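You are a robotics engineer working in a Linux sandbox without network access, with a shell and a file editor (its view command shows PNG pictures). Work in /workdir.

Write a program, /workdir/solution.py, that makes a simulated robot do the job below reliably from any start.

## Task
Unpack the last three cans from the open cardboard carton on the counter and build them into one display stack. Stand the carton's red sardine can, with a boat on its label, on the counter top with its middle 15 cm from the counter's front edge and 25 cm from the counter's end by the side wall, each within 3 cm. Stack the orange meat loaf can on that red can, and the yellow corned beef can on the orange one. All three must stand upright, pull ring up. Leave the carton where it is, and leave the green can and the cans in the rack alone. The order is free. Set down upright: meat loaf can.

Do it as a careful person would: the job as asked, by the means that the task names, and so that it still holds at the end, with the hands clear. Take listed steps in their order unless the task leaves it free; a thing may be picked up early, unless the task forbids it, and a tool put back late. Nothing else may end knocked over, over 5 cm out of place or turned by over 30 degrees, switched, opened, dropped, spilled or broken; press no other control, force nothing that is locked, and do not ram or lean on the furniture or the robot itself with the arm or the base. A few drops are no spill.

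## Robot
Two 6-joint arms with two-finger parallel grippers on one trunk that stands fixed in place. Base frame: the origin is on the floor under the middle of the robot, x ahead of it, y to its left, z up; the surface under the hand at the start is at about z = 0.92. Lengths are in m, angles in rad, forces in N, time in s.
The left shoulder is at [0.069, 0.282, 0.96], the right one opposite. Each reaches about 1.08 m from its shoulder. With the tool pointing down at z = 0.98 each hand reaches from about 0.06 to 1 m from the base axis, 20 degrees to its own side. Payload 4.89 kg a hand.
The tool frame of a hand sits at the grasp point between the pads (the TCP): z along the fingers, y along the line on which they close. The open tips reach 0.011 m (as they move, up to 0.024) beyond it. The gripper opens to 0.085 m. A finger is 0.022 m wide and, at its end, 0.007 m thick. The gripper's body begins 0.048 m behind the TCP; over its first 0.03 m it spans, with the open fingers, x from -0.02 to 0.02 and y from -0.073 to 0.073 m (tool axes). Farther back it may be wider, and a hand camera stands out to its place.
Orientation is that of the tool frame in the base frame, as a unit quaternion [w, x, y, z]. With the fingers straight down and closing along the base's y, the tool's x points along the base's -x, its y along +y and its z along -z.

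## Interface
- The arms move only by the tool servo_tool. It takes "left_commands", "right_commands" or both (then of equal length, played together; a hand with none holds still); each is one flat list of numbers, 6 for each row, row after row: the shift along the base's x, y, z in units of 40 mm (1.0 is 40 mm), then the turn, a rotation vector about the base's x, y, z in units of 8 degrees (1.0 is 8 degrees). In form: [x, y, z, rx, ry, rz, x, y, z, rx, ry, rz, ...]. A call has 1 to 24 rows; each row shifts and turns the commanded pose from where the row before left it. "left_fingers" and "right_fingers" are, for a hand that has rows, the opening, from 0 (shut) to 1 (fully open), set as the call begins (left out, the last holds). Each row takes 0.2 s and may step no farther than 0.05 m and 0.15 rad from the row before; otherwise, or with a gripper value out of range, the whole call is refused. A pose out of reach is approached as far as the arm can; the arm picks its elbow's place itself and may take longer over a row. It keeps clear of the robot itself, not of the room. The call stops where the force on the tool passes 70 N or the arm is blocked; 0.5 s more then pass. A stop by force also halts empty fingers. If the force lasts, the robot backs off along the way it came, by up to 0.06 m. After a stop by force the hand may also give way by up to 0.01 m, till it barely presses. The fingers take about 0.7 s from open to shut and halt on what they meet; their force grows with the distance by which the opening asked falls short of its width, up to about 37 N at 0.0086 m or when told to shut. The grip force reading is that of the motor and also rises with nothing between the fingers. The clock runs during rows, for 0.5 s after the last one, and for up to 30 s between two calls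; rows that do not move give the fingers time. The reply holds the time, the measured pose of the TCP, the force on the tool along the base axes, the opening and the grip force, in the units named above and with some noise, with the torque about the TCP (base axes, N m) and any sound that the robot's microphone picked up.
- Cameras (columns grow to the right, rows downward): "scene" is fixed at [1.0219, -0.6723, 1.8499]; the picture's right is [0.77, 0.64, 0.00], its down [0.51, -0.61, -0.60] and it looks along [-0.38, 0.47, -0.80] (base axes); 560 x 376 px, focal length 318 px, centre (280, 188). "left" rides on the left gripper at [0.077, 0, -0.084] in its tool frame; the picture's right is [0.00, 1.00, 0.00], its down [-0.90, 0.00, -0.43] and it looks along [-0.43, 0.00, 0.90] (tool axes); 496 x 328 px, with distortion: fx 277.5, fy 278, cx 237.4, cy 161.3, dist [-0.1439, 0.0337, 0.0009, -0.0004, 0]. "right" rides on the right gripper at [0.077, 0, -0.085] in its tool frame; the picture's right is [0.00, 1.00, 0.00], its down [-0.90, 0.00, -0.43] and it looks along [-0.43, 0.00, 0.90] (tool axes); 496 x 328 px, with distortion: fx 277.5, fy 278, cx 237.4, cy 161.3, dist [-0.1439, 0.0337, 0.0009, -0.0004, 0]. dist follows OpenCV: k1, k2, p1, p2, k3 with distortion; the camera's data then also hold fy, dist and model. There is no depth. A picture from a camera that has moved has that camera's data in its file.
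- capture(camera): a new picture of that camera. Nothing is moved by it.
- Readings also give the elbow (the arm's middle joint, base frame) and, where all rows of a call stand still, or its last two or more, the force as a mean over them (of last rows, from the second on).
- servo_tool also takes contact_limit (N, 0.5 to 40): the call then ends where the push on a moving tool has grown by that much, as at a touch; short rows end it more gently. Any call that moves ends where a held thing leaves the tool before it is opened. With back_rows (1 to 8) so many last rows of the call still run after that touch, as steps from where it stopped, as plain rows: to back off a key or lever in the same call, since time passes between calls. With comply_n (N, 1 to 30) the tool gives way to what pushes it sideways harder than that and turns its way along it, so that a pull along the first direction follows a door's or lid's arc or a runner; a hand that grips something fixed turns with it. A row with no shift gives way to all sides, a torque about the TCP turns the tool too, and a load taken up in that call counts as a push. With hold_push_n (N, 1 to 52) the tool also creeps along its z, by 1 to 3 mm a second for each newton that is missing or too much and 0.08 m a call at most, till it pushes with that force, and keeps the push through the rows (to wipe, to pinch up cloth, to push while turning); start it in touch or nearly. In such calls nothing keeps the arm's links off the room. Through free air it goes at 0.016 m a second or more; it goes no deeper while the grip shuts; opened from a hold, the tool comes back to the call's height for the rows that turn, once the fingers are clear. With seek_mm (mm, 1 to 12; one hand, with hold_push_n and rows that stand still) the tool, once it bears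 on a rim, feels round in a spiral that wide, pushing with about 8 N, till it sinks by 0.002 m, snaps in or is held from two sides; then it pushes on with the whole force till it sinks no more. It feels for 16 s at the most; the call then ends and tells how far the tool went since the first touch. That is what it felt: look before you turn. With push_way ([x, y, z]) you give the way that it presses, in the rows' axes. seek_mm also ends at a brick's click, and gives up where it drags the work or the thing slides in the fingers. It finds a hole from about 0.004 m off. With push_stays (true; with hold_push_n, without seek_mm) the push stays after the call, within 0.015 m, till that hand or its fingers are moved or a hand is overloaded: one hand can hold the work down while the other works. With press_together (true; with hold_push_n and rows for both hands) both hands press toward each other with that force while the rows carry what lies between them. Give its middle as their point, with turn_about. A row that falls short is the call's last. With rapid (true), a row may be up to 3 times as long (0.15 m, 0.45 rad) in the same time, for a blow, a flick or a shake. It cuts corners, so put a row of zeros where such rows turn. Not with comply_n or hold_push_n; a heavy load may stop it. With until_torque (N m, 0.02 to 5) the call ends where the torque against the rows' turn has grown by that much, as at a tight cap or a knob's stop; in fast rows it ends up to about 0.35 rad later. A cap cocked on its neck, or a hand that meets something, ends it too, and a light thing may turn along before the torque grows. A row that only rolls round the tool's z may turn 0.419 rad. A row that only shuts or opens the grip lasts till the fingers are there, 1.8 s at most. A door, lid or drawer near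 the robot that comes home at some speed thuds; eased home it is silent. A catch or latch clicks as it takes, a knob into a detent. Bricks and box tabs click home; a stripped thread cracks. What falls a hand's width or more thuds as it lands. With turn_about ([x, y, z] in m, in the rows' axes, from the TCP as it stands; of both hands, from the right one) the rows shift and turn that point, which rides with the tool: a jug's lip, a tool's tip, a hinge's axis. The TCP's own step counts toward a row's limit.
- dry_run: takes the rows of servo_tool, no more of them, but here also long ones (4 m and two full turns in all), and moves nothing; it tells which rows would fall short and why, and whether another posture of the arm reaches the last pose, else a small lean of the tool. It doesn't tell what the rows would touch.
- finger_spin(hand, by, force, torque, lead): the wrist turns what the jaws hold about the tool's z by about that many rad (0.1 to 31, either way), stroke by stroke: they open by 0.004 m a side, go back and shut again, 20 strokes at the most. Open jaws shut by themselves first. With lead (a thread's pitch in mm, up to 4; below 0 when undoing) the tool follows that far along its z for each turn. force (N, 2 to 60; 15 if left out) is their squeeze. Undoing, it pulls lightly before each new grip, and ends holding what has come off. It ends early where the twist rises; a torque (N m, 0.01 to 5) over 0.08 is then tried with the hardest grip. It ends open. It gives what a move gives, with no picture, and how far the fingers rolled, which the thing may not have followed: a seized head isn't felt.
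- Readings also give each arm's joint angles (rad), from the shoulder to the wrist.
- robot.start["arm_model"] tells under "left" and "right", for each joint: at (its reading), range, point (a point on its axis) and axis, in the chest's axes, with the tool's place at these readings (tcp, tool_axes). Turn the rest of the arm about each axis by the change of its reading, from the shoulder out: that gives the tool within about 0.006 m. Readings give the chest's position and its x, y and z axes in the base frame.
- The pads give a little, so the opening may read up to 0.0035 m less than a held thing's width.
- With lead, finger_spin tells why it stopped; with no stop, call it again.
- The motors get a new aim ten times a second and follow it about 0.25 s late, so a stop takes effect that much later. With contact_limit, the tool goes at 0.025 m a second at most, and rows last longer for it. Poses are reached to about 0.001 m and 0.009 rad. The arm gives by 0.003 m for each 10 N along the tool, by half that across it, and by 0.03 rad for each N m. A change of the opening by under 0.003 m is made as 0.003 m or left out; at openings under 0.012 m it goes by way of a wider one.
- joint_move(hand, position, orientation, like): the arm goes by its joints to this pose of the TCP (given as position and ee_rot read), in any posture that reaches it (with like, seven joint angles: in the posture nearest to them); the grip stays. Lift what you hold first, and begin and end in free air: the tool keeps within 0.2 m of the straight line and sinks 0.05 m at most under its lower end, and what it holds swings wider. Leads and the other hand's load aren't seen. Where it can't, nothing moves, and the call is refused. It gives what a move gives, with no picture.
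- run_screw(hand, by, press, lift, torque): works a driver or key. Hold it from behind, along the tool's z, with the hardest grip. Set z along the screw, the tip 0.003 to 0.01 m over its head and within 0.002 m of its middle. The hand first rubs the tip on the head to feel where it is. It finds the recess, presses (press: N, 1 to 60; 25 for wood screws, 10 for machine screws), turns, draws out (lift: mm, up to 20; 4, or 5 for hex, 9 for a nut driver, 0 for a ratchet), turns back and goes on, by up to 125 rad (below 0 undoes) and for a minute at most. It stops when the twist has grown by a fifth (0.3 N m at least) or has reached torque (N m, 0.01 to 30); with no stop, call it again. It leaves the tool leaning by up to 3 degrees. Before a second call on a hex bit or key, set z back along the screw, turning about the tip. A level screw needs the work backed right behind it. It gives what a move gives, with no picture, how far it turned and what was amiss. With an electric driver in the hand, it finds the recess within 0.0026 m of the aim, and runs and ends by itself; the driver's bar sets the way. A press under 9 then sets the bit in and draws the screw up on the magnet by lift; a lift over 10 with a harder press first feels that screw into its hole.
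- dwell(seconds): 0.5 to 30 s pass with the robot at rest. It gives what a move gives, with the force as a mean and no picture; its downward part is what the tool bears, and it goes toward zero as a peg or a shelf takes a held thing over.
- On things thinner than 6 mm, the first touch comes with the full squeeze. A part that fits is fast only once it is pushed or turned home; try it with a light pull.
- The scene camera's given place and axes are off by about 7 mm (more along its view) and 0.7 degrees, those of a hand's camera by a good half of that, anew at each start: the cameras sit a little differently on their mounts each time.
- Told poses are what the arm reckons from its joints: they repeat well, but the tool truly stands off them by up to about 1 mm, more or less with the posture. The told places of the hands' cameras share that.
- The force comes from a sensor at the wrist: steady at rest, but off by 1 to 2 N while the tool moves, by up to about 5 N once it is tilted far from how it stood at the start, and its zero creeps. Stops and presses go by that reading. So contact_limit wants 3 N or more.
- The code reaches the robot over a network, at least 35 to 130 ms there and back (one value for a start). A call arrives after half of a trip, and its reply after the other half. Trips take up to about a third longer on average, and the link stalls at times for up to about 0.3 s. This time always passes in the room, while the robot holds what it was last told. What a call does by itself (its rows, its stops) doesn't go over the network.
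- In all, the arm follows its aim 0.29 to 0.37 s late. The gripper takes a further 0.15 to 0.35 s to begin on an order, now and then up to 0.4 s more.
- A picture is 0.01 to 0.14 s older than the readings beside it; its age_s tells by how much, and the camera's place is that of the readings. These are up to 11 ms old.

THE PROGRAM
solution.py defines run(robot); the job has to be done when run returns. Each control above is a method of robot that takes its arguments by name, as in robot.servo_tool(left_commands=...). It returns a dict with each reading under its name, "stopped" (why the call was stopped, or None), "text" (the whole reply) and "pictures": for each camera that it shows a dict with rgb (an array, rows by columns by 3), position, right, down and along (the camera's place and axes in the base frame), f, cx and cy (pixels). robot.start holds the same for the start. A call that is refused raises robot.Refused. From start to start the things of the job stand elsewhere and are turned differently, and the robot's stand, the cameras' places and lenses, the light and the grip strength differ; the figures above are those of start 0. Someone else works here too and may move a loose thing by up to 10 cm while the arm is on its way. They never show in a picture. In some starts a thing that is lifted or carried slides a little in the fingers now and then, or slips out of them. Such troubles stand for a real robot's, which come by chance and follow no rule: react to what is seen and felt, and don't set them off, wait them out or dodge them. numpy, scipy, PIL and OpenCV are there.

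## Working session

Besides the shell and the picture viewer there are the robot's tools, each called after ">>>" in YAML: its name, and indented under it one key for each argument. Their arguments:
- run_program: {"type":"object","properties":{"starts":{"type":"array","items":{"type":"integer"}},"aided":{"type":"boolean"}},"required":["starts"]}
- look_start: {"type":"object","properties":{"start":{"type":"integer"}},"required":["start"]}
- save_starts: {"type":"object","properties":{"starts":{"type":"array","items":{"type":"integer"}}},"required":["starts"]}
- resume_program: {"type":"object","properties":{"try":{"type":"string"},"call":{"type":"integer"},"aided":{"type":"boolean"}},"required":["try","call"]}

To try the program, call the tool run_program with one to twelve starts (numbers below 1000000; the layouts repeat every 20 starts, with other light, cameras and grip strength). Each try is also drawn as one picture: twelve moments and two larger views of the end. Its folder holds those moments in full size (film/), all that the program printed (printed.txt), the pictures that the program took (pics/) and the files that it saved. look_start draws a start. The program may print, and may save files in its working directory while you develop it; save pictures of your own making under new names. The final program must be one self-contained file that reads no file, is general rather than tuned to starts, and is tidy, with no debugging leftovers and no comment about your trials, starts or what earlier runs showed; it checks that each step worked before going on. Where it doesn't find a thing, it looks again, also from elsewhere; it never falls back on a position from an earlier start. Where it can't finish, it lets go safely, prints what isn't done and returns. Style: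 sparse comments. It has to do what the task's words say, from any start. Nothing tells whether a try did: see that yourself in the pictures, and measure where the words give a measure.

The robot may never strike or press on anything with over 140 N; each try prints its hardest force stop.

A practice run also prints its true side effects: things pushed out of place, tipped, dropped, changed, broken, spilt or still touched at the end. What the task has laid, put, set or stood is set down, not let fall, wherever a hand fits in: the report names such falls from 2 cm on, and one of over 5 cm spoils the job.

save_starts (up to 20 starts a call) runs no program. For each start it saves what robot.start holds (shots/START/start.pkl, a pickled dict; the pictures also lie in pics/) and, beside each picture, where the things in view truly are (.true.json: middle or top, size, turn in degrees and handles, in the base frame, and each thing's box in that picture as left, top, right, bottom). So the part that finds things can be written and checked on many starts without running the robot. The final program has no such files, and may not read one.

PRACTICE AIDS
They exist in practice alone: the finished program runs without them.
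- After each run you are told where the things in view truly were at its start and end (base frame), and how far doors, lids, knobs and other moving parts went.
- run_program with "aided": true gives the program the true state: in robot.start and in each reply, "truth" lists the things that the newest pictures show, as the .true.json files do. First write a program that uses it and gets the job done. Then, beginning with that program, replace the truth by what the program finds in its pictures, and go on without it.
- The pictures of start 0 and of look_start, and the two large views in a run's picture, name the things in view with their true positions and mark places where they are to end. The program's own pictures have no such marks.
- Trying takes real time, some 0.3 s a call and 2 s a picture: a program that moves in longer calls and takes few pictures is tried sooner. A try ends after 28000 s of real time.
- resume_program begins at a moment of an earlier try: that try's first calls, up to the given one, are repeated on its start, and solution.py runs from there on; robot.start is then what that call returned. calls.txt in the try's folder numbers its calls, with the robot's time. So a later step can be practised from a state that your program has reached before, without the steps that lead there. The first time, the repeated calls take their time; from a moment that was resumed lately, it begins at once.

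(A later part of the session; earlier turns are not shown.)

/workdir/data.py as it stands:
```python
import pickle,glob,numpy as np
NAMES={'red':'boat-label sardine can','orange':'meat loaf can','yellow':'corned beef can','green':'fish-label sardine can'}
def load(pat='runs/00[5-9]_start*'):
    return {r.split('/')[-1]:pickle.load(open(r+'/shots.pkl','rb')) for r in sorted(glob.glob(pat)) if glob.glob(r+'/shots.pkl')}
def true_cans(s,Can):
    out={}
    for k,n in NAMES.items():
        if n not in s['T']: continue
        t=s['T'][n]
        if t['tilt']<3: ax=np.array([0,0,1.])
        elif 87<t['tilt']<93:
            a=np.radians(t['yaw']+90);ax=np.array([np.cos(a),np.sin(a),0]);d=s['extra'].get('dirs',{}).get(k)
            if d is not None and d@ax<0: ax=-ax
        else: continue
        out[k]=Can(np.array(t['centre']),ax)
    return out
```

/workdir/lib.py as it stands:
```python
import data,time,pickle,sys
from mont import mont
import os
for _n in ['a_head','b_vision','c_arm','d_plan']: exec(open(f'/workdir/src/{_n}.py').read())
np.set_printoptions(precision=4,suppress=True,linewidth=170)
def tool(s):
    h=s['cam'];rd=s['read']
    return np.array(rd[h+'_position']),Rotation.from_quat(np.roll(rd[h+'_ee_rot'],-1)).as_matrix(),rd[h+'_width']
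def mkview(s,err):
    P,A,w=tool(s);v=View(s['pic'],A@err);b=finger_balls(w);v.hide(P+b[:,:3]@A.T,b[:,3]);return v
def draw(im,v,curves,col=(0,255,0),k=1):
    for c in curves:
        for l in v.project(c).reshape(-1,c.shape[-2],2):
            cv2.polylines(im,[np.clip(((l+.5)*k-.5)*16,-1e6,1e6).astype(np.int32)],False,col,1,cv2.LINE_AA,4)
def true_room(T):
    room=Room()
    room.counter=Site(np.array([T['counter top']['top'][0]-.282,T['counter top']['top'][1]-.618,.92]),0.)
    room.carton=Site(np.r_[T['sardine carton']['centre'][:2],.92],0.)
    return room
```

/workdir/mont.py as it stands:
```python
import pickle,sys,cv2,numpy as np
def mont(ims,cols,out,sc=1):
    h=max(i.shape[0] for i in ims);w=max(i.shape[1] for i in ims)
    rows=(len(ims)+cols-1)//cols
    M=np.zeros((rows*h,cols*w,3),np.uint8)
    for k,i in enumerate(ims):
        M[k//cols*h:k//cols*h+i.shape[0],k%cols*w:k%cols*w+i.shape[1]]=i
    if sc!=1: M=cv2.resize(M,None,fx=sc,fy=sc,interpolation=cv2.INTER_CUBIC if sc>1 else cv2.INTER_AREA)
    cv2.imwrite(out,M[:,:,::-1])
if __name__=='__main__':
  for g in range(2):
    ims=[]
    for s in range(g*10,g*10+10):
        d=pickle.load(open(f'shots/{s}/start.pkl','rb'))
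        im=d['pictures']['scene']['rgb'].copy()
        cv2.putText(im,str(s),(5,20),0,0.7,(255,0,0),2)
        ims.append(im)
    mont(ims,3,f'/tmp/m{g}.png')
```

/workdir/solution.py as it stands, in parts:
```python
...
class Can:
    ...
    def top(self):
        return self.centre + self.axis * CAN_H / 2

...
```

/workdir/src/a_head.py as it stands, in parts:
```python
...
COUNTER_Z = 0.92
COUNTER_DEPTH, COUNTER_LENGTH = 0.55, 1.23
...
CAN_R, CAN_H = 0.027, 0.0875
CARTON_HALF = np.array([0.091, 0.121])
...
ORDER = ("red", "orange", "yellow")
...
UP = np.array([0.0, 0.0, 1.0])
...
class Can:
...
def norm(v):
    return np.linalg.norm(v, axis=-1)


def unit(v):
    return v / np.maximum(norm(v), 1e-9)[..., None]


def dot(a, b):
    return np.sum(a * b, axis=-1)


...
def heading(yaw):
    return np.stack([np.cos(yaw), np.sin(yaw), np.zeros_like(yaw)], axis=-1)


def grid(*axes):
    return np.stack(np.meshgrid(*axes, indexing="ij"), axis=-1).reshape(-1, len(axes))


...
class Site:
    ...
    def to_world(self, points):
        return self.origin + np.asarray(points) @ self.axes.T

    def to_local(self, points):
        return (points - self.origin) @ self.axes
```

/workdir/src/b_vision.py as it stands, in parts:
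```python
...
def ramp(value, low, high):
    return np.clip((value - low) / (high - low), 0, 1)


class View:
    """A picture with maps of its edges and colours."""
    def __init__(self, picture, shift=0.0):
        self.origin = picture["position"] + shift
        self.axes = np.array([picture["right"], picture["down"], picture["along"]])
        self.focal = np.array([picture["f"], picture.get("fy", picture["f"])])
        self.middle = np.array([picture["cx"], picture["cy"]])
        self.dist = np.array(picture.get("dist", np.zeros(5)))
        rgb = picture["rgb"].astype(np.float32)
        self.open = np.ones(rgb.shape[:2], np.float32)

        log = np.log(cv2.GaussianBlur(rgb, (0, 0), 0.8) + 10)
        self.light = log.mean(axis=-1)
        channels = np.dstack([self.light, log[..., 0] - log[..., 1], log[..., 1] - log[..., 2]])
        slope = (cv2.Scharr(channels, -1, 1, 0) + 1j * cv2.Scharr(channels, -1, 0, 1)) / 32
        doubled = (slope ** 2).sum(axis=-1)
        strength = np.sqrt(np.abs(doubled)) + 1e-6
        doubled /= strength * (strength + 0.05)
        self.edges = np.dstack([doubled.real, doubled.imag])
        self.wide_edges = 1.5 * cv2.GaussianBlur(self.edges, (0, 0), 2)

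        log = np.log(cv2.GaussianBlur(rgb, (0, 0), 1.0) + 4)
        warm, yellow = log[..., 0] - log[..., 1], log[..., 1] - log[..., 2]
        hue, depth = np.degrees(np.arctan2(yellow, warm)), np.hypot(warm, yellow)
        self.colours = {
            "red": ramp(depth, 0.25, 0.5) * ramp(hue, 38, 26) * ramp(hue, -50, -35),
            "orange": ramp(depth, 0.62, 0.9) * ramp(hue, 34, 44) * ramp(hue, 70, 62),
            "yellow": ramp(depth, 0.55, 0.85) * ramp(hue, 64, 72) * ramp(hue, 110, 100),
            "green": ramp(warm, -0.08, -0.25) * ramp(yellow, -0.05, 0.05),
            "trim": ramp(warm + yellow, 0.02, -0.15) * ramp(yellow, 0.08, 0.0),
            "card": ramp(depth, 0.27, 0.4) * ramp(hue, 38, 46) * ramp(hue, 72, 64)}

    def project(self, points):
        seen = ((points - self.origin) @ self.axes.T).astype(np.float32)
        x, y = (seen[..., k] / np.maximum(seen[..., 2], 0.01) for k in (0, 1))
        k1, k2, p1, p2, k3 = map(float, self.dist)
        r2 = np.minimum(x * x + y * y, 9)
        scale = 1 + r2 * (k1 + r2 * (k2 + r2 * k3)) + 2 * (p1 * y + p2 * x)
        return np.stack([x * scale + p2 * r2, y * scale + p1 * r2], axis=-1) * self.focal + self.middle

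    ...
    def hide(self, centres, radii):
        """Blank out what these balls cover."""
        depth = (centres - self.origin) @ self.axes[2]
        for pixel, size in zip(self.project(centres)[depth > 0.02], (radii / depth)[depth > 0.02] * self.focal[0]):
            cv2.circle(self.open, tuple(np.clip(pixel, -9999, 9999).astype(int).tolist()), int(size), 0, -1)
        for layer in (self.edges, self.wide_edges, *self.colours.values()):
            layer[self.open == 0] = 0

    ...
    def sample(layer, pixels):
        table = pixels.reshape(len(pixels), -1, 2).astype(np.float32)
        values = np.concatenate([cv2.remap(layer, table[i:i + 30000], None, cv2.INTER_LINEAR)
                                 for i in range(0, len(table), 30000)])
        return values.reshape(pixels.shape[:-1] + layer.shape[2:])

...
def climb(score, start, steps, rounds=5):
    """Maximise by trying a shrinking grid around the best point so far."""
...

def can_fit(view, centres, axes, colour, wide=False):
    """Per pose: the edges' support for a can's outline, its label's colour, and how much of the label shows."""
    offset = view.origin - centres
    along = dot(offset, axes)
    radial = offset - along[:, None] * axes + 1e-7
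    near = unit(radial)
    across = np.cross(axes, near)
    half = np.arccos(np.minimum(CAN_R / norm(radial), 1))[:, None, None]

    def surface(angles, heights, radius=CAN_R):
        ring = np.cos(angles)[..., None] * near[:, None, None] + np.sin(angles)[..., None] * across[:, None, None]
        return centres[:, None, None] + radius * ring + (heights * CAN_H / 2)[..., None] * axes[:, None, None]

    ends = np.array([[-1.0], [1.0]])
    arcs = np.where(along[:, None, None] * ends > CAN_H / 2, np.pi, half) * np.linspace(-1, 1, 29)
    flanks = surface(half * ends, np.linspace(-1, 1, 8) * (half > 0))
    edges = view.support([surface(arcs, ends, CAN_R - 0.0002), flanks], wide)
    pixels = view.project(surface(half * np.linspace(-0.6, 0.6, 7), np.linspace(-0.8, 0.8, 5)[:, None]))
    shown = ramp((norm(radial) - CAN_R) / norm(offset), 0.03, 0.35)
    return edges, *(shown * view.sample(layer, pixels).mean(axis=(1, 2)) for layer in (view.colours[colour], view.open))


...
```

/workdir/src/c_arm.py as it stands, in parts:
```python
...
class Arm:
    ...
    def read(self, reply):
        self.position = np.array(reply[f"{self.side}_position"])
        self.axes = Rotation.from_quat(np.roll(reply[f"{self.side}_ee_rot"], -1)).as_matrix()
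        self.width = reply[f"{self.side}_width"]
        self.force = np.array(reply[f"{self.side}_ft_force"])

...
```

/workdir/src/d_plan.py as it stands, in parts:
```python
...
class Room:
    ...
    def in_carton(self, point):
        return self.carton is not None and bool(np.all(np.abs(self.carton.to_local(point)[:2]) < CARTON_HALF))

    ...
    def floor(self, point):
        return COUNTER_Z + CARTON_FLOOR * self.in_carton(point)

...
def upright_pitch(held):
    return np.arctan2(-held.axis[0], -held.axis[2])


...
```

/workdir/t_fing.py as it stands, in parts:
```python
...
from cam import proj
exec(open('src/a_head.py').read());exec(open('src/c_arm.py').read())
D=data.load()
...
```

View /tmp/a.png

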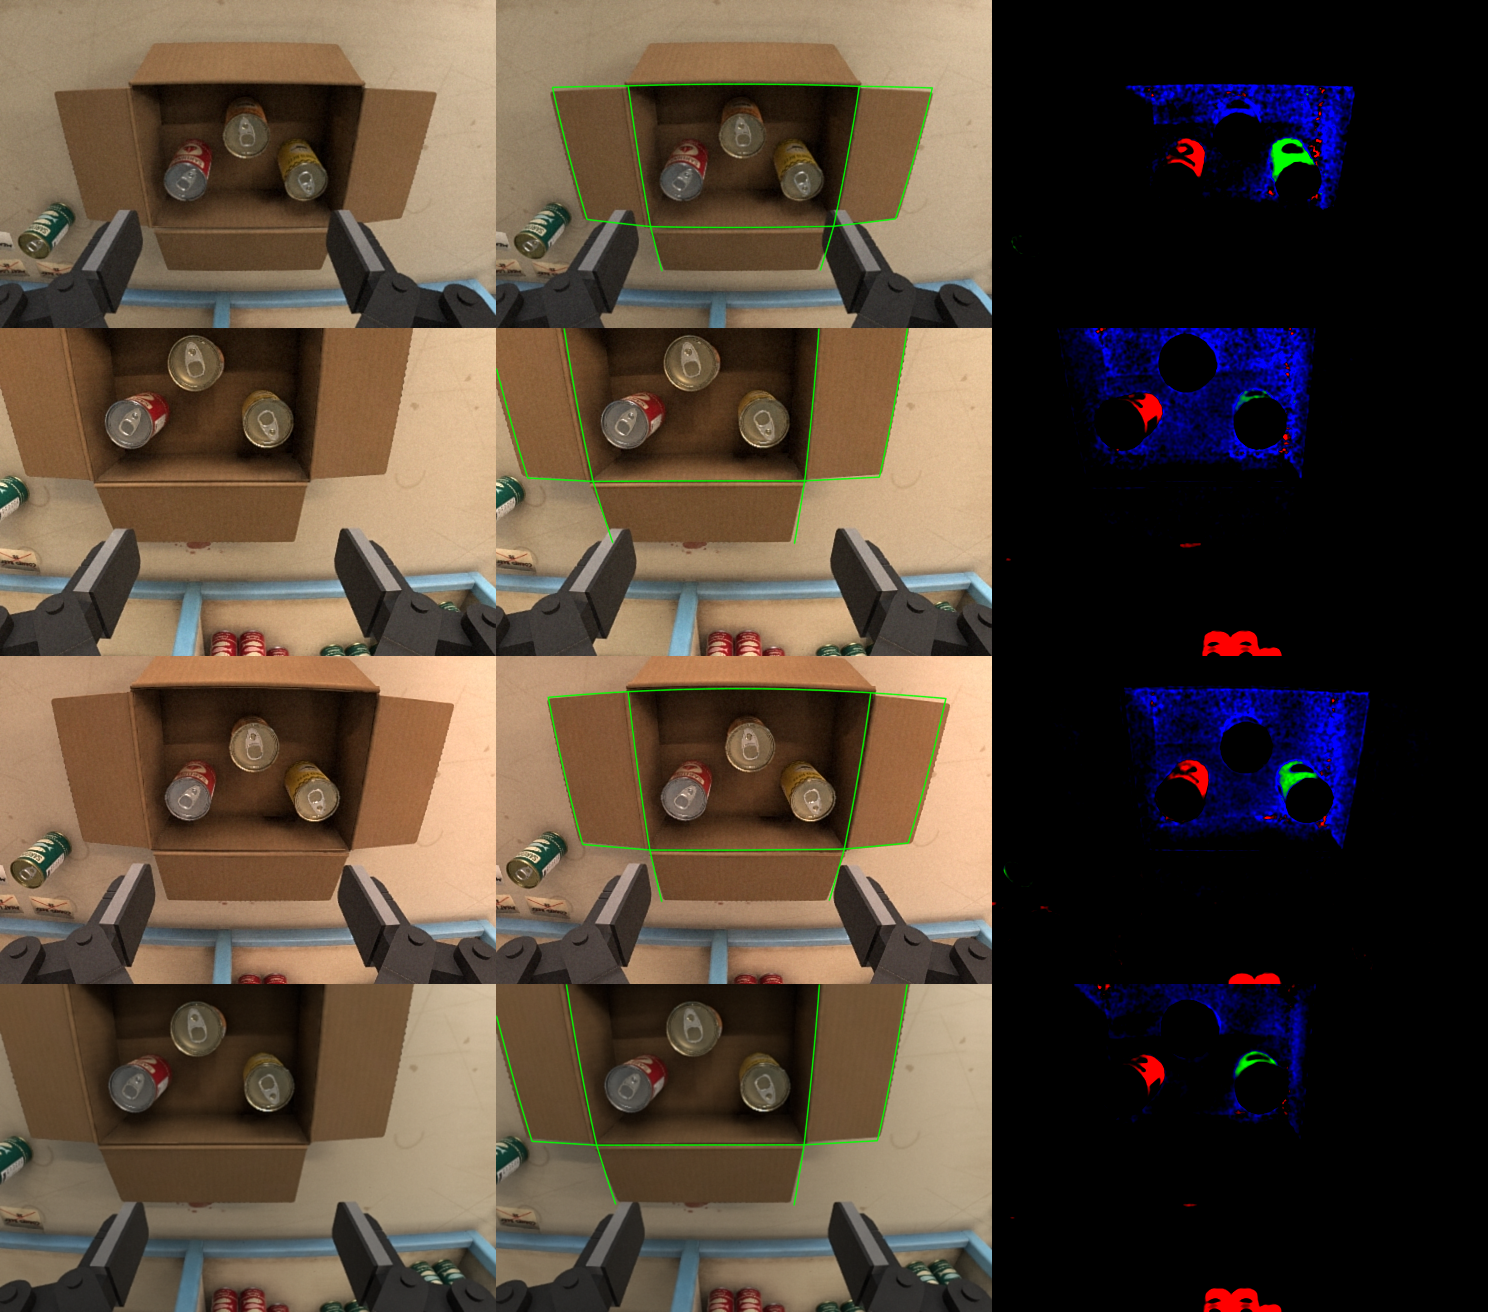

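```bash
cd /workdir && python3 - <<'E'
s=open('src/b_vision.py').read()
s=s[:s.index('def can_fit')]
s+='''class Cylinders:
    """Trial poses of a can, as one view would show them."""

    def __init__(self, view, centres, axes):
        self.view, self.centres, self.axes = view, centres, axes
        offset = view.origin - centres
        self.along = dot(offset, axes)
        radial = offset - self.along[:, None] * axes + 1e-7
        self.near = unit(radial)
        self.half_angle = np.arccos(np.minimum(CAN_R / norm(radial), 1))[:, None, None]
        self.side_shown = ramp((norm(radial) - CAN_R) / norm(offset), 0.03, 0.35)

    def surface(self, angles, heights, radius=CAN_R):
        parts = np.broadcast_arrays(radius * np.cos(angles), radius * np.sin(angles), heights * CAN_H / 2)
        frames = np.stack([self.near, np.cross(self.axes, self.near), self.axes], axis=1)
        return self.centres[:, None, None] + np.stack(parts, axis=-1) @ frames[:, None]

    def outline(self, count):
        ends = np.array([[-1.0], [1.0]])
        arcs = np.where(self.along[:, None, None] * ends > CAN_H / 2, np.pi, self.half_angle)
        return [self.surface(arcs * np.linspace(-1, 1, count), ends, CAN_R - 0.0002),
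                self.surface(self.half_angle * ends, np.linspace(-1, 1, count // 3) * (self.half_angle > 0))]

    def support(self, wide=False):
        return self.view.support(self.outline(15 if wide else 33), wide)

    def label(self, layer):
        points = self.surface(self.half_angle * np.linspace(-0.6, 0.6, 9), np.linspace(-0.8, 0.8, 9)[:, None])
        return self.side_shown * self.view.sample(layer, self.view.project(points)).mean(axis=(1, 2))


def resting(tries, z):
    """Centres and axes for (x, y) of standing cans or (x, y, bearing) of lying ones."""
    centres = np.c_[tries[:, :2], np.broadcast_to(z, len(tries))]
    return centres, heading(tries[:, 2]) if tries.shape[1] == 3 else np.tile(UP, (len(tries), 1))


def settle(views, can, reach=0.0):
    """The best fit of a resting can within reach of a guess."""
    def score(tries, wide):
        return sum(Cylinders(view, *resting(tries, can.centre[2])).support(wide) for view in views)

    shifts = np.arange(-reach, reach + 1e-6, 0.002 if can.standing else 0.004)
    turns = [] if can.standing else [np.arctan2(can.axis[1], can.axis[0]) + np.radians(np.arange(-12, 13, 6))]
    tries = grid(can.centre[0] + shifts, can.centre[1] + shifts, *turns)
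    best = tries[np.argmax(score(tries, True))]
    for wide, steps in ((True, [0.002, 0.002, 0.05]), (False, [0.001, 0.001, 0.02])):
        best, _ = climb(lambda tries: score(tries, wide), best, steps[:len(best)], 3)
    centres, axes = resting(best[None], can.centre[2])
    return Can(centres[0], can.axis if can.standing else axes[0])


def support(view, can):
    return Cylinders(view, can.centre[None], can.axis[None]).support()[0]


def label_shares(views, can):
    seen = [Cylinders(view, can.centre[None], can.axis[None]) for view in views]
    shown = sum(one.label(one.view.open)[0] for one in seen) + 0.1
    return {colour: sum(one.label(one.view.colours[colour])[0] for one in seen) / shown for colour in LABELS}


def can_guesses(view, room):
    """Where the view has outlines like a can's: lying, standing or stacked."""
    guesses = []
    for height, step in ((CAN_R, 0.008), (0.5 * CAN_H, 0.004), (1.5 * CAN_H, 0.004), (2.5 * CAN_H, 0.003)):
        spots = room.counter.to_world(grid(np.arange(0, COUNTER_DEPTH, step), np.arange(0, COUNTER_LENGTH, step), [height]))
        spots[:, 2] += room.floor(spots) - COUNTER_Z
        near = (view.origin[2] - spots[:, 2] > 0.08) & (norm(view.origin - spots) < 0.6)
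        spots = spots[near & (view.sample(view.open, view.project(spots)[:, None])[:, 0] > 0)]
        if not len(spots):
            continue
        bearings = np.radians(np.arange(0, 180, 15))[:, None] if height == CAN_R else np.zeros((1, 0))
        tries = np.c_[np.repeat(spots[:, :2], len(bearings), axis=0), np.tile(bearings, (len(spots), 1))]
        centres, axes = resting(tries, np.repeat(spots[:, 2], len(bearings)))
        scores = Cylinders(view, centres, axes).support(wide=True)
        for _ in range(8):
            best = np.argmax(scores)
            if scores[best] > 0.25:
                guesses.append(Can(centres[best], axes[best]))
            scores[norm(centres - centres[best]) < 0.02] = 0
    return guesses
'''
open('src/b_vision.py','w').write(s)
s=open('src/d_plan.py').read()
s=s.replace('''        return self.carton is not None and bool(np.all(np.abs(self.carton.to_local(point)[:2]) < CARTON_HALF))''','''        return np.all(np.abs(self.carton.to_local(point)[..., :2]) < CARTON_HALF, axis=-1)''')
open('src/d_plan.py','w').write(s)
s=open('src/a_head.py').read()
s=s.replace('''HANDS =''','''LABELS = (*ORDER, "green")
HANDS =''')
open('src/a_head.py','w').write(s)
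E
cat > t_find.py <<'E'
from lib import *
D=data.load(sys.argv[1] if len(sys.argv)>1 else 'runs/00[6-8]_start*');cal=pickle.load(open('cal.pkl','rb'))
from collections import defaultdict
res=defaultdict(list);ims=[];T0=time.time();n=0;rows=[]
for r,S in D.items():
    for i,s in enumerate(S):
        if s['cam']=='scene' or s['tag'] not in('over','goal','high','mid','lying','lost'): continue
        v=mkview(s,cal[r,s['cam']]);room=true_room(s['T']);cans=data.true_cans(s,Can)
        G=[settle([v],g) for g in can_guesses(v,room)];n+=1
        for c in G:
            ok=[k for k,t in cans.items() if norm(c.centre-t.centre)<.01 and abs(c.axis@t.axis)>.98]
            rows.append((r,i,s['tag'],c,support(v,c),label_shares([v],c),ok))
        for k,t in cans.items():
            if support(v,t)>.4 and not any(k in x[6] for x in rows if x[:2]==(r,i)): print('missed',r,i,k,t.centre,support(v,t))
print((time.time()-T0)/n,len(rows)/n)
pickle.dump([(*x[:3],(x[3].centre,x[3].axis),*x[4:]) for x in rows],open('/tmp/rows.pkl','wb'))
for st in (True,False):
  for ok in (True,False):
    v=[x[4] for x in rows if bool(x[6])==ok and x[3].standing==st];print('standing',st,'ok',ok,len(v),np.percentile(v,[0,5,25,50,75,95,99,100]).round(2))
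for x in rows:
    k=max(x[5],key=x[5].get)
    if not x[6] and x[4]>.5 and x[5][k]>.25: print('false',*x[:3],x[3].centre,round(x[4],2),k,round(x[5][k],2))
    if x[6] and k!=x[6][0] and x[5][k]>.15: print('miscol',*x[:3],x[6],k,x[5])
E
time python3 t_find.py
```

```text
0.4774292915586441 18.03174603174603
standing True ok True 162 [0.23 0.32 0.42 0.61 0.73 0.78 0.79 0.8 ]
standing True ok False 493 [0.17 0.2  0.23 0.26 0.3  0.38 0.47 0.59]
standing False ok True 28 [0.44 0.52 0.57 0.62 0.67 0.77 0.8  0.81]
standing False ok False 453 [0.21 0.26 0.32 0.35 0.4  0.48 0.53 0.54]
false 007_start7 2 over [ 0.8675 -0.1584  0.9637] 0.58 green 0.44
false 007_start9 11 lying [ 0.8429 -0.1292  0.9637] 0.54 green 0.36
false 008_start27 2 over [ 0.8695 -0.1597  0.9637] 0.59 green 0.42
miscol 008_start30 2 over ['yellow'] orange {'red': np.float64(0.0), 'orange': np.float64(0.2123820790038386), 'yellow': np.float64(0.14096228324498775), 'green': np.float64(0.0)}
false 008_start42 15 high [0.6182 0.0861 0.951 ] 0.51 orange 0.27
false 008_start42 16 mid [0.6171 0.0875 0.951 ] 0.51 orange 0.28
real	0m30.630s
user	0m35.696s
sys	0m2.399s
```

```bash
cd /workdir && cat > t_or.py <<'E'
from lib import *
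D=data.load('runs/00[6-8]_start*');cal=pickle.load(open('cal.pkl','rb'))
P={k:[] for k in ('card','orange','yellow','red')}
for r,S in D.items():
    for i,s in enumerate(S):
        if s['cam']=='scene' or s['tag'] not in('over','high','mid','lying','pre','end'): continue
        v=mkview(s,cal[r,s['cam']]);room=true_room(s['T']);cans=data.true_cans(s,Can)
        log=np.log(cv2.GaussianBlur(s['pic']['rgb'].astype(np.float32),(0,0),1.5)+4)
        F=np.dstack([log[...,0]-log[...,1],log[...,1]-log[...,2],log[...,0]-np.median(log[...,0]),v.open])
        for k,t in cans.items():
            if k=='green': continue
            c=Cylinders(v,t.centre[None],t.axis[None])
            if support(v,t)>.55 and c.side_shown[0]>.6:
                f=v.sample(F,v.project(c.surface(c.half_angle*np.linspace(-.6,.6,7),np.linspace(-.8,.8,7)[:,None]))).reshape(-1,4)
                P[k].append(f[f[:,3]>.99])
        if s['tag']=='over':
            for t in cans.values(): v.hide(np.array([t.centre+a*t.axis for a in(-.04,0,.04)]),np.full(3,.036))
            F[...,3]=v.open
            f=v.sample(F,v.project(room.carton.to_world(grid(np.linspace(-.09,.09,25),np.linspace(-.12,.12,30),[.1])))[None])[0];P['card'].append(f[f[:,3]>.99])
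im=np.full((500,1000,3),255,np.uint8)
for k,col in dict(card=(90,90,90),yellow=(200,200,0),red=(255,0,0),orange=(255,140,0)).items():
    f=np.concatenate(P[k]);print(k,len(f));d=np.hypot(f[:,0],f[:,1]);h=np.degrees(np.arctan2(f[:,1],f[:,0]))
    for a,b,c in zip(d,h,f[:,2]):
        cv2.circle(im,(int(a*250),int(500-(b+20)*4)),0,col,-1)
        if k in('card','orange'): cv2.circle(im,(500+int(a*250),int(120-c*130)),0,col,-1)
for a in np.arange(0,4,.5): cv2.line(im,(int(a*250),0),(int(a*250),500),(200,200,255),1)
for b in range(-20,105,20): cv2.putText(im,str(b),(0,int(500-(b+20)*4)),0,.4,(0,0,0))
for c in np.arange(-2.5,1,.5): cv2.putText(im,str(c),(500,int(120-c*130)),0,.4,(0,0,0))
mont([im],1,'/tmp/a.png')
E
python3 t_or.py
```

```text
card 7384
yellow 1568
red 1127
orange 686
```

View /tmp/a.png

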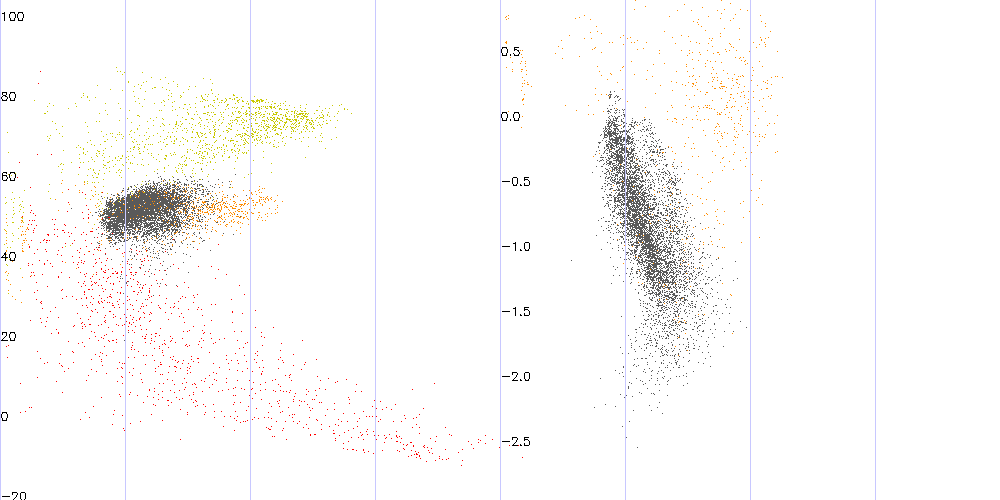

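```bash
cd /workdir && python3 - <<'E'
s=open('src/b_vision.py').read()
s=s.replace('''"orange": ramp(depth, 0.62, 0.9) * ramp(hue, 34, 44) * ramp(hue, 70, 62),
            "yellow": ramp(depth, 0.55, 0.85) * ramp(hue, 64, 72) * ramp(hue, 110, 100),''','''"orange": ramp(depth + 0.12 * shade, 0.55, 0.72) * ramp(hue, 38, 45) * ramp(hue, 63, 58),
            "yellow": ramp(depth, 0.45, 0.7) * ramp(hue, 61, 67) * ramp(hue, 110, 100),''')
s=s.replace('''        self.colours = {''','''        shade = log[..., 0] - np.median(log[..., 0])
        self.colours = {''')
open('src/b_vision.py','w').write(s)
E
cat > t_ring.py <<'E'
from lib import *
D=data.load('runs/00[6-8]_start*');cal=pickle.load(open('cal.pkl','rb'))
rows=[]
for r,S in D.items():
    for i,s in enumerate(S):
        if s['cam']=='scene' or s['tag'] not in('over','high','mid','end','near','after'): continue
        v=mkview(s,cal[r,s['cam']]);cans=data.true_cans(s,Can)
        for k,t in cans.items():
            if k=='green' or support(v,t)<.42: continue
            if not t.standing and k not in s['extra'].get('dirs',{}): continue
            t=settle([v],t);side=np.sign((v.origin-t.centre)@t.axis);face=t.centre+side*t.axis*(CAN_H/2-.003)
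            cos=side*unit(v.origin-face)@t.axis;d=norm(v.origin-face)
            if cos<.35 or support(v,t)<.5: continue
            e1=unit(np.cross(t.axis,v.origin-face));e2=np.cross(t.axis,e1);g=grid(*[np.linspace(-.028,.028,80)]*2)
            px=v.project(face+g[:,:1]*e2+g[:,1:]*e1)[None];m=norm(g)<.017
            if v.sample(v.open,px)[0][m].mean()<.95: continue
            E=v.sample(v.edges,px)[0];f1=norm(E)[m].mean();f2=np.percentile(norm(E)[m],75)
            rows.append((side>0,t.standing,cos,d,f1,f2,v.sample(s['pic']['rgb'],px)[0].reshape(80,80,3),s['tag']))
ims=[]
for ring,st in((True,True),(True,False),(False,False)):
    R=sorted([x for x in rows if x[0]==ring and x[1]==st],key=lambda x:x[4]*(1 if ring else -1));print(ring,st,len(R),np.percentile([x[4] for x in R],[0,5,50,95,100]).round(2))
    for x in (R+R)[:12]:
        im=cv2.resize(x[6],(120,120));cv2.putText(im,'%.2f c%.1f d%.2f'%(x[4],x[2],x[3]),(0,10),0,.38,(0,255,0));ims.append(im)
mont(ims,12,'/tmp/a.png')
E
python3 t_ring.py
```

```text
True True 120 [0.31 0.33 0.39 0.45 0.49]
True False 11 [0.38 0.39 0.47 0.54 0.57]
False False 8 [0.17 0.19 0.29 0.42 0.46]
```

View /tmp/a.png

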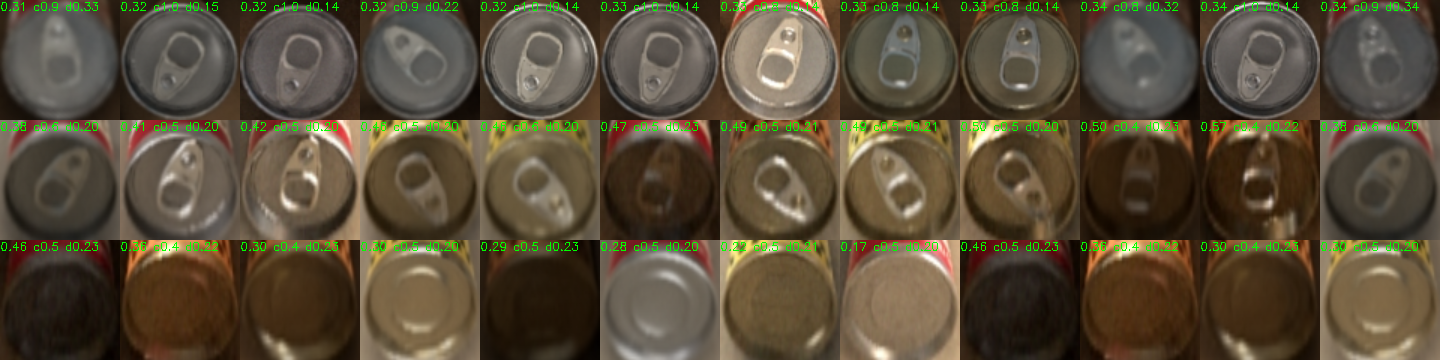

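```bash
cd /workdir && cat >> src/b_vision.py <<'E'


def tab_match(view, can):
    """Which end of the can the view faces (+1 or -1 along its axis), and how much that end looks like a pull ring."""
    end = np.sign((view.origin - can.centre) @ can.axis)
    middle = can.centre + end * (CAN_H / 2 - 0.002) * can.axis
    first = unit(np.cross(can.axis, [0.3, 0.5, 0.8]))
    spots = grid(*[np.arange(-24, 25)] * 2).reshape(49, 49, 2)
    pixels = view.project(middle + 0.001 * spots @ np.array([first, np.cross(can.axis, first)]))
    if abs(unit(view.origin - middle) @ can.axis) < 0.35 or view.sample(view.open, pixels)[8:-8, 8:-8].mean() < 0.9:
        return end, None

    def detail(image):
        return cv2.GaussianBlur(image, (0, 0), 0.8) - cv2.GaussianBlur(image, (0, 0), 3.5)

    tab = np.zeros((49, 49), np.float32)
    cv2.fillPoly(tab, [24 + np.array([(-13, -6), (-9, -9), (3, -9), (20, -2), (20, 2), (3, 9), (-9, 9), (-13, 6)])], 1)
    cv2.rectangle(tab, (14, 18), (25, 30), 0, -1)
    face, disc = detail(view.sample(view.light, pixels)), (norm(spots) < 18).astype(np.float32)[2:-2, 2:-2]
    turned = (cv2.warpAffine(tab, cv2.getRotationMatrix2D((24, 24), angle, 1), (49, 49)) for angle in range(0, 360, 10))
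    return end, max(cv2.matchTemplate(face, detail(one)[2:-2, 2:-2], cv2.TM_CCOEFF_NORMED, mask=disc).max() for one in turned)
E
python3 - <<'E'
s=open('/workdir/t_ring.py').read()
s=s.replace("f1=norm(E)[m].mean()","f1=tab_match(v,t)[1] or -1")
open('/workdir/t_ring.py','w').write(s)
E
python3 t_ring.py
cat > t_held.py <<'E'
from lib import *
D=data.load('runs/00[6-8]_start*');cal=pickle.load(open('cal.pkl','rb'))
for r,S in D.items():
    for i,s in enumerate(S):
        if s['tag'] not in('held','look','down','heldtilt'): continue
        P,A,w=tool(s)
        k=min(ORDER,key=lambda k:norm(np.array(s['T'][data.NAMES[k]]['centre'])-P));t=s['T'][data.NAMES[k]]
        c=(np.array(t['centre'])-P)@A
        if s['tag']=='held': c0=c;print();print(r,k,end=' ')
        print(s['tag'],(c*1000).round().astype(int),t['tilt'],end=' ')
E
python3 t_held.py | cut -c1-150 | head -48
```

```text
True True 120 [0.54 0.63 0.72 0.77 0.81]
True False 11 [0.56 0.56 0.67 0.73 0.74]
False False 8 [0.25 0.26 0.33 0.43 0.44]

006_start0 red held [-10   0  21] 0 look [-10   0  21] 0 down [-9  0 21] 0 
006_start0 orange held [-8 -1 21] 0 look [-7  0 22] 0 down [-8  0 22] 0 
006_start0 yellow held [-11   0  19] 0 look [-11  -1  19] 0 down [-11   0  21] 0 
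007_start10 red held [-9  0 20] 0 
007_start2 red held [-10   0  20] 0 look [-10   0  21] 0 down [-10   0  20] 0 
007_start2 orange held [-8  0 25] 0 look [-9  0 27] 1 down [-11   0  32] 1 
007_start2 yellow held [-12   0  20] 0 look [-13   0  24] 0 down [-14   0  25] 0 
007_start3 red held [-10   0  22] 0 look [-11   0  23] 1 down [-10   0  22] 1 
007_start3 orange held [-5  0 23] 0 look [-5  0 23] 0 down [-6  0 23] 0 
007_start3 yellow held [-11   0  22] 1 look [-14   0  29] 1 down [-14   1  29] 1 
007_start5 red held [-9  0 22] 0 
007_start5 red held [-8 -1 23] 0 look [-8  0 22] 0 down [-7 -1 23] 0 
007_start5 orange held [-13   0  21] 0 look [-12   0  22] 0 down [-13  -1  22] 1 
007_start5 yellow held [-9  0 21] 0 look [-11   0  23] 0 down [-10   0  23] 0 
007_start6 red held [-11   0  20] 0 look [-11   1  20] 0 down [-10   0  20] 0 
007_start6 orange held [-9  0 22] 0 look [-9  0 21] 0 down [-9  0 22] 0 
007_start6 yellow held [-11   0  20] 0 look [-11   1  20] 0 down [-10   0  20] 0 
007_start7 red held [-9  0 20] 0 look [-9  0 21] 0 down [-9  0 21] 0 
007_start7 orange held [-10   0  20] 0 look [-11   0  21] 0 down [-11  -1  21] 0 
007_start7 yellow held [-12   0  20] 0 look [-12   0  20] 0 down [-13  -1  19] 0 
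007_start8 red held [-10   0  21] 0 look [-11   0  20] 0 down [-11   0  20] 0 
007_start8 orange held [-9  0 23] 0 look [-9  0 23] 0 down [-8  0 22] 0 
007_start8 yellow held [-11   0  21] 0 look [-12   0  22] 0 down [-14  -1  22] 0 
007_start9 red held [-9  0 22] 0 
008_start27 orange held [-10   0  22] 0 heldtilt [-10   0  21] 50 
008_start27 red held [-10   0  23] 0 heldtilt [-10   0  23] 50 
008_start27 yellow held [ 6  0 36] 0 heldtilt [ 7  0 35] 50 
008_start30 yellow held [-9  0 21] 0 heldtilt [-10   0  21] 50 
008_start30 orange held [-1 -1 22] 0 heldtilt [-1  0 23] 50 
008_start30 red held [ 6  0 33] 0 heldtilt [ 6  0 32] 50 
008_start33 red held [-12   0  22] 0 
008_start42 yellow held [-11   0  20] 0 heldtilt [-12   0  23] 48 
008_start42 orange held [ 0  0 25] 0 heldtilt [ 0 -1 25] 50 
008_start42 red held [-12   1  27] 0 heldtilt [-11  -1  27] 49 
008_start56 red held [-10   0  22] 0 
008_start61 red held [-9  1 21] 0 heldtilt [-10  -1  20] 50 
008_start61 orange held [ 0 -1 21] 0 heldtilt [-1 -1 21] 50 
008_start61 yellow held [ 5  0 32] 0 heldtilt [ 4 -1 31] 50 
```

```bash
cd /workdir && cat >> src/b_vision.py <<'E'


def held_fit(view, position, axes, held):
    """The gripped can in the tool frame: it may have slid or swung between the pads since it was as given."""
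    def poses(tries):
        pivot = held.centre - (held.centre @ held.axis) * held.axis
        turns = Rotation.from_rotvec(np.outer(tries[:, 2], [0, 1, 0]))
        return pivot + turns.apply(held.centre - pivot) + np.insert(tries[:, :2], 1, 0, axis=1), turns.apply(held.axis)

    def score(tries, wide):
        centres, lengthwise = poses(tries)
        fit = Cylinders(view, position + centres @ axes.T, lengthwise @ axes.T).support(wide)
        return fit - 2 * norm(tries[:, :2]) - 0.3 * np.abs(tries[:, 2])

    tries = grid(np.arange(-0.03, 0.031, 0.002), np.arange(-0.008, 0.041, 0.002), np.radians(np.arange(-25, 26, 5)))
    seeds = tries[np.argsort(-score(tries, True))[:6]]
    best, _ = max((climb(lambda t: score(t, False), seed, [0.001, 0.001, 0.03], 3) for seed in seeds), key=lambda fit: fit[1])
    centres, lengthwise = poses(best[None])
    return Can(centres[0], lengthwise[0])
E
cat > t_held.py <<'E'
from lib import *
D=data.load('runs/00[6-8]_start*');cal=pickle.load(open('cal.pkl','rb'));R={0:[],1:[]};t0=time.time()
for r,S in D.items():
    for i,s in enumerate(S):
        if s['tag'] not in('held','look','down','heldtilt'): continue
        P,A,w=tool(s)
        k=min(ORDER,key=lambda k:norm(np.array(s['T'][data.NAMES[k]]['centre'])-P));t=s['T'][data.NAMES[k]]
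        c=(np.array(t['centre'])-P)@A
        if s['tag']=='held': ax=UP@A;ax[1]=0;h0=Can(-ax*.023+[.002,0,0] if c@ax>-.03 else -ax*.033,unit(ax))
        for m in (0,1):
            v=mkview(s,cal[r,s['cam']]) if m else View(s['pic'],A@cal[r,s['cam']])
            h=held_fit(v,P,A,h0);lat=np.cross(h0.axis,[0,1,0])
            e=[(h.centre-c)@h0.axis*1000,(h.centre-c)@lat*1000,np.degrees(upright_pitch(h)-upright_pitch(h0)),support(v,Can(P+A@h.centre,A@h.axis))]
            R[m].append(e)
            if m==0 and (abs(e[1])>2.5 or abs(e[2])>3): print(r,i,s['tag'],k,np.round(e,2),np.degrees(upright_pitch(h0)).round())
for m in R: print(np.percentile(R[m],[0,5,50,95,100],axis=0).T.round(2))
print((time.time()-t0)/len(R[0])/2)
E
python3 t_held.py
```

```text
006_start0 7 look red [-0.96 -3.23 -1.99  0.74] -25.0
006_start0 8 down red [ 0.2  -2.98 -1.72  0.75] -25.0
006_start0 20 down yellow [-1.34 -2.59 -0.33  0.83] -30.0
007_start2 7 look red [-0.23 -4.2  -2.92  0.6 ] -25.0
007_start2 23 look yellow [-2.21 -2.79 -1.89  0.85] -30.0
007_start3 13 look orange [-7.3  -3.    1.2   0.66] -15.0
007_start5 25 down yellow [-9.86 -3.87  0.33  0.59] -25.0
007_start6 7 look red [-10.35  -2.51  -1.99   0.59] -25.0
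007_start6 13 look orange [-10.    -2.6    1.2    0.63] -20.0
007_start6 14 down orange [-10.08  -3.13   0.43   0.67] -20.0
007_start6 18 held yellow [-3.69  1.66  3.01  0.7 ] -30.0
007_start8 6 held red [-3.25 -3.48 -3.28  0.8 ] -25.0
007_start8 7 look red [-3.88 -4.6  -5.27  0.8 ] -25.0
007_start8 18 down orange [-12.92  -8.45  -9.13   0.72] -20.0
008_start42 7 heldtilt yellow [-2.35 -2.51  0.77  0.55] -25.0
008_start42 13 held orange [-5.47 -1.74 -3.01  0.66] -0.0
[[-12.92  -9.83  -1.24   0.44   2.43]
 [ -8.45  -3.34  -1.03   0.51   1.9 ]
 [ -9.13  -2.49   0.     1.29   3.01]
 [  0.54   0.57   0.67   0.8    0.85]]
[[-19.64 -16.85  -5.55   0.36   1.42]
 [-11.52  -6.95  -1.57   0.17   1.51]
 [ -9.31  -4.71   0.     2.24   3.44]
 [  0.43   0.45   0.56   0.64   0.65]]
0.07759418046992758
```

```bash
cd /workdir && cat > t_prof.py <<'E'
from lib import *
D=data.load('runs/00[6-8]_start*');cal=pickle.load(open('cal.pkl','rb'))
from collections import defaultdict
rs=np.arange(.020,.0301,.0005);th=np.linspace(-np.pi,np.pi,60);res=defaultdict(list)
for r,S in D.items():
    for s in S:
        if s['tag'] not in('held','look','down'): continue
        P,A,w=tool(s);v=View(s['pic'],A@cal[r,s['cam']])
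        k=min(ORDER,key=lambda k:norm(np.array(s['T'][data.NAMES[k]]['centre'])-P));c=data.true_cans(s,Can)[k]
        for dz in (0,.002,.004):
            def prof(p): return np.array([v.support([(np.c_[p,np.full(len(p),c.top[2]-dz)][:,None]+R*heading(th))[:,None]]) for R in rs])
            p,q=climb(lambda p:(np.maximum(prof(p),0)**3).sum(0),c.centre[:2],[.0007]*2,3)
            res[dz,s['tag']=='held'].append(prof(p[None])[:,0])
print((rs*10000).astype(int))
for t,v in res.items(): print((np.mean(v,0)*100).round().astype(int)+100,t)
E
python3 t_prof.py
```

```text
[200 205 210 215 220 225 230 235 240 245 250 255 260 265 270 275 280 285 290 295 300]
[119 124 135 139 143 152 154 150 146 146 144 149 157 157 156 150 140 131 121 115 112] (0, True)
[114 118 125 136 140 142 152 157 151 148 147 144 148 157 156 154 150 140 131 124 117] (0.002, True)
[111 115 119 126 136 140 142 151 156 152 147 148 147 149 156 155 154 150 142 134 126] (0.004, True)
[122 126 134 141 144 152 156 152 148 147 146 150 160 160 155 149 137 125 115 109 106] (0, False)
[118 122 126 135 141 145 151 155 153 148 147 148 150 159 160 156 150 140 128 118 111] (0.002, False)
[114 119 122 127 135 141 144 152 155 153 149 147 148 148 158 161 156 152 142 131 121] (0.004, False)
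```

```bash
cd /workdir && python3 - <<'E'
s=open('src/b_vision.py').read()
s=s.replace('''        fit = Cylinders(view, position + centres @ axes.T, lengthwise @ axes.T).support(wide)
        return fit''','''        cans = Cylinders(view, position + centres @ axes.T, lengthwise @ axes.T)
        groove = cans.surface(np.linspace(-np.pi, np.pi, 25), np.sign(cans.along)[:, None, None], CAN_R - 0.0036)
        return view.support([*cans.outline(25), groove], wide)''')
open('src/b_vision.py','w').write(s)
E
sed -i 's/for m in (0,1):/for m in (0,):/; s/R={0:\[\],1:\[\]}/R={0:[]}/' t_held.py; python3 t_held.py
```

```text
006_start0 20 down yellow [-1.29 -6.85 -7.24  0.82] -30.0
007_start2 7 look red [-2.11 -5.16 -5.33  0.37] -25.0
007_start5 25 down yellow [-4.72 -3.31 -2.24  0.57] -25.0
007_start8 7 look red [-3.03 -4.53 -5.19  0.77] -25.0
007_start8 17 look orange [-1.93 -7.09 -9.81  0.69] -20.0
008_start30 22 heldtilt red [-7.55 -3.52  0.    0.59] 10.0
008_start61 23 heldtilt yellow [-1.46 -1.69 -3.44  0.58] 10.0
[[-8.15 -5.12 -1.13  1.17  2.32]
 [-7.09 -3.4  -0.58  1.23  2.16]
 [-9.81 -2.93 -0.1   1.11  2.41]
 [ 0.37  0.49  0.62  0.76  0.82]]
0.05986595153808594
```

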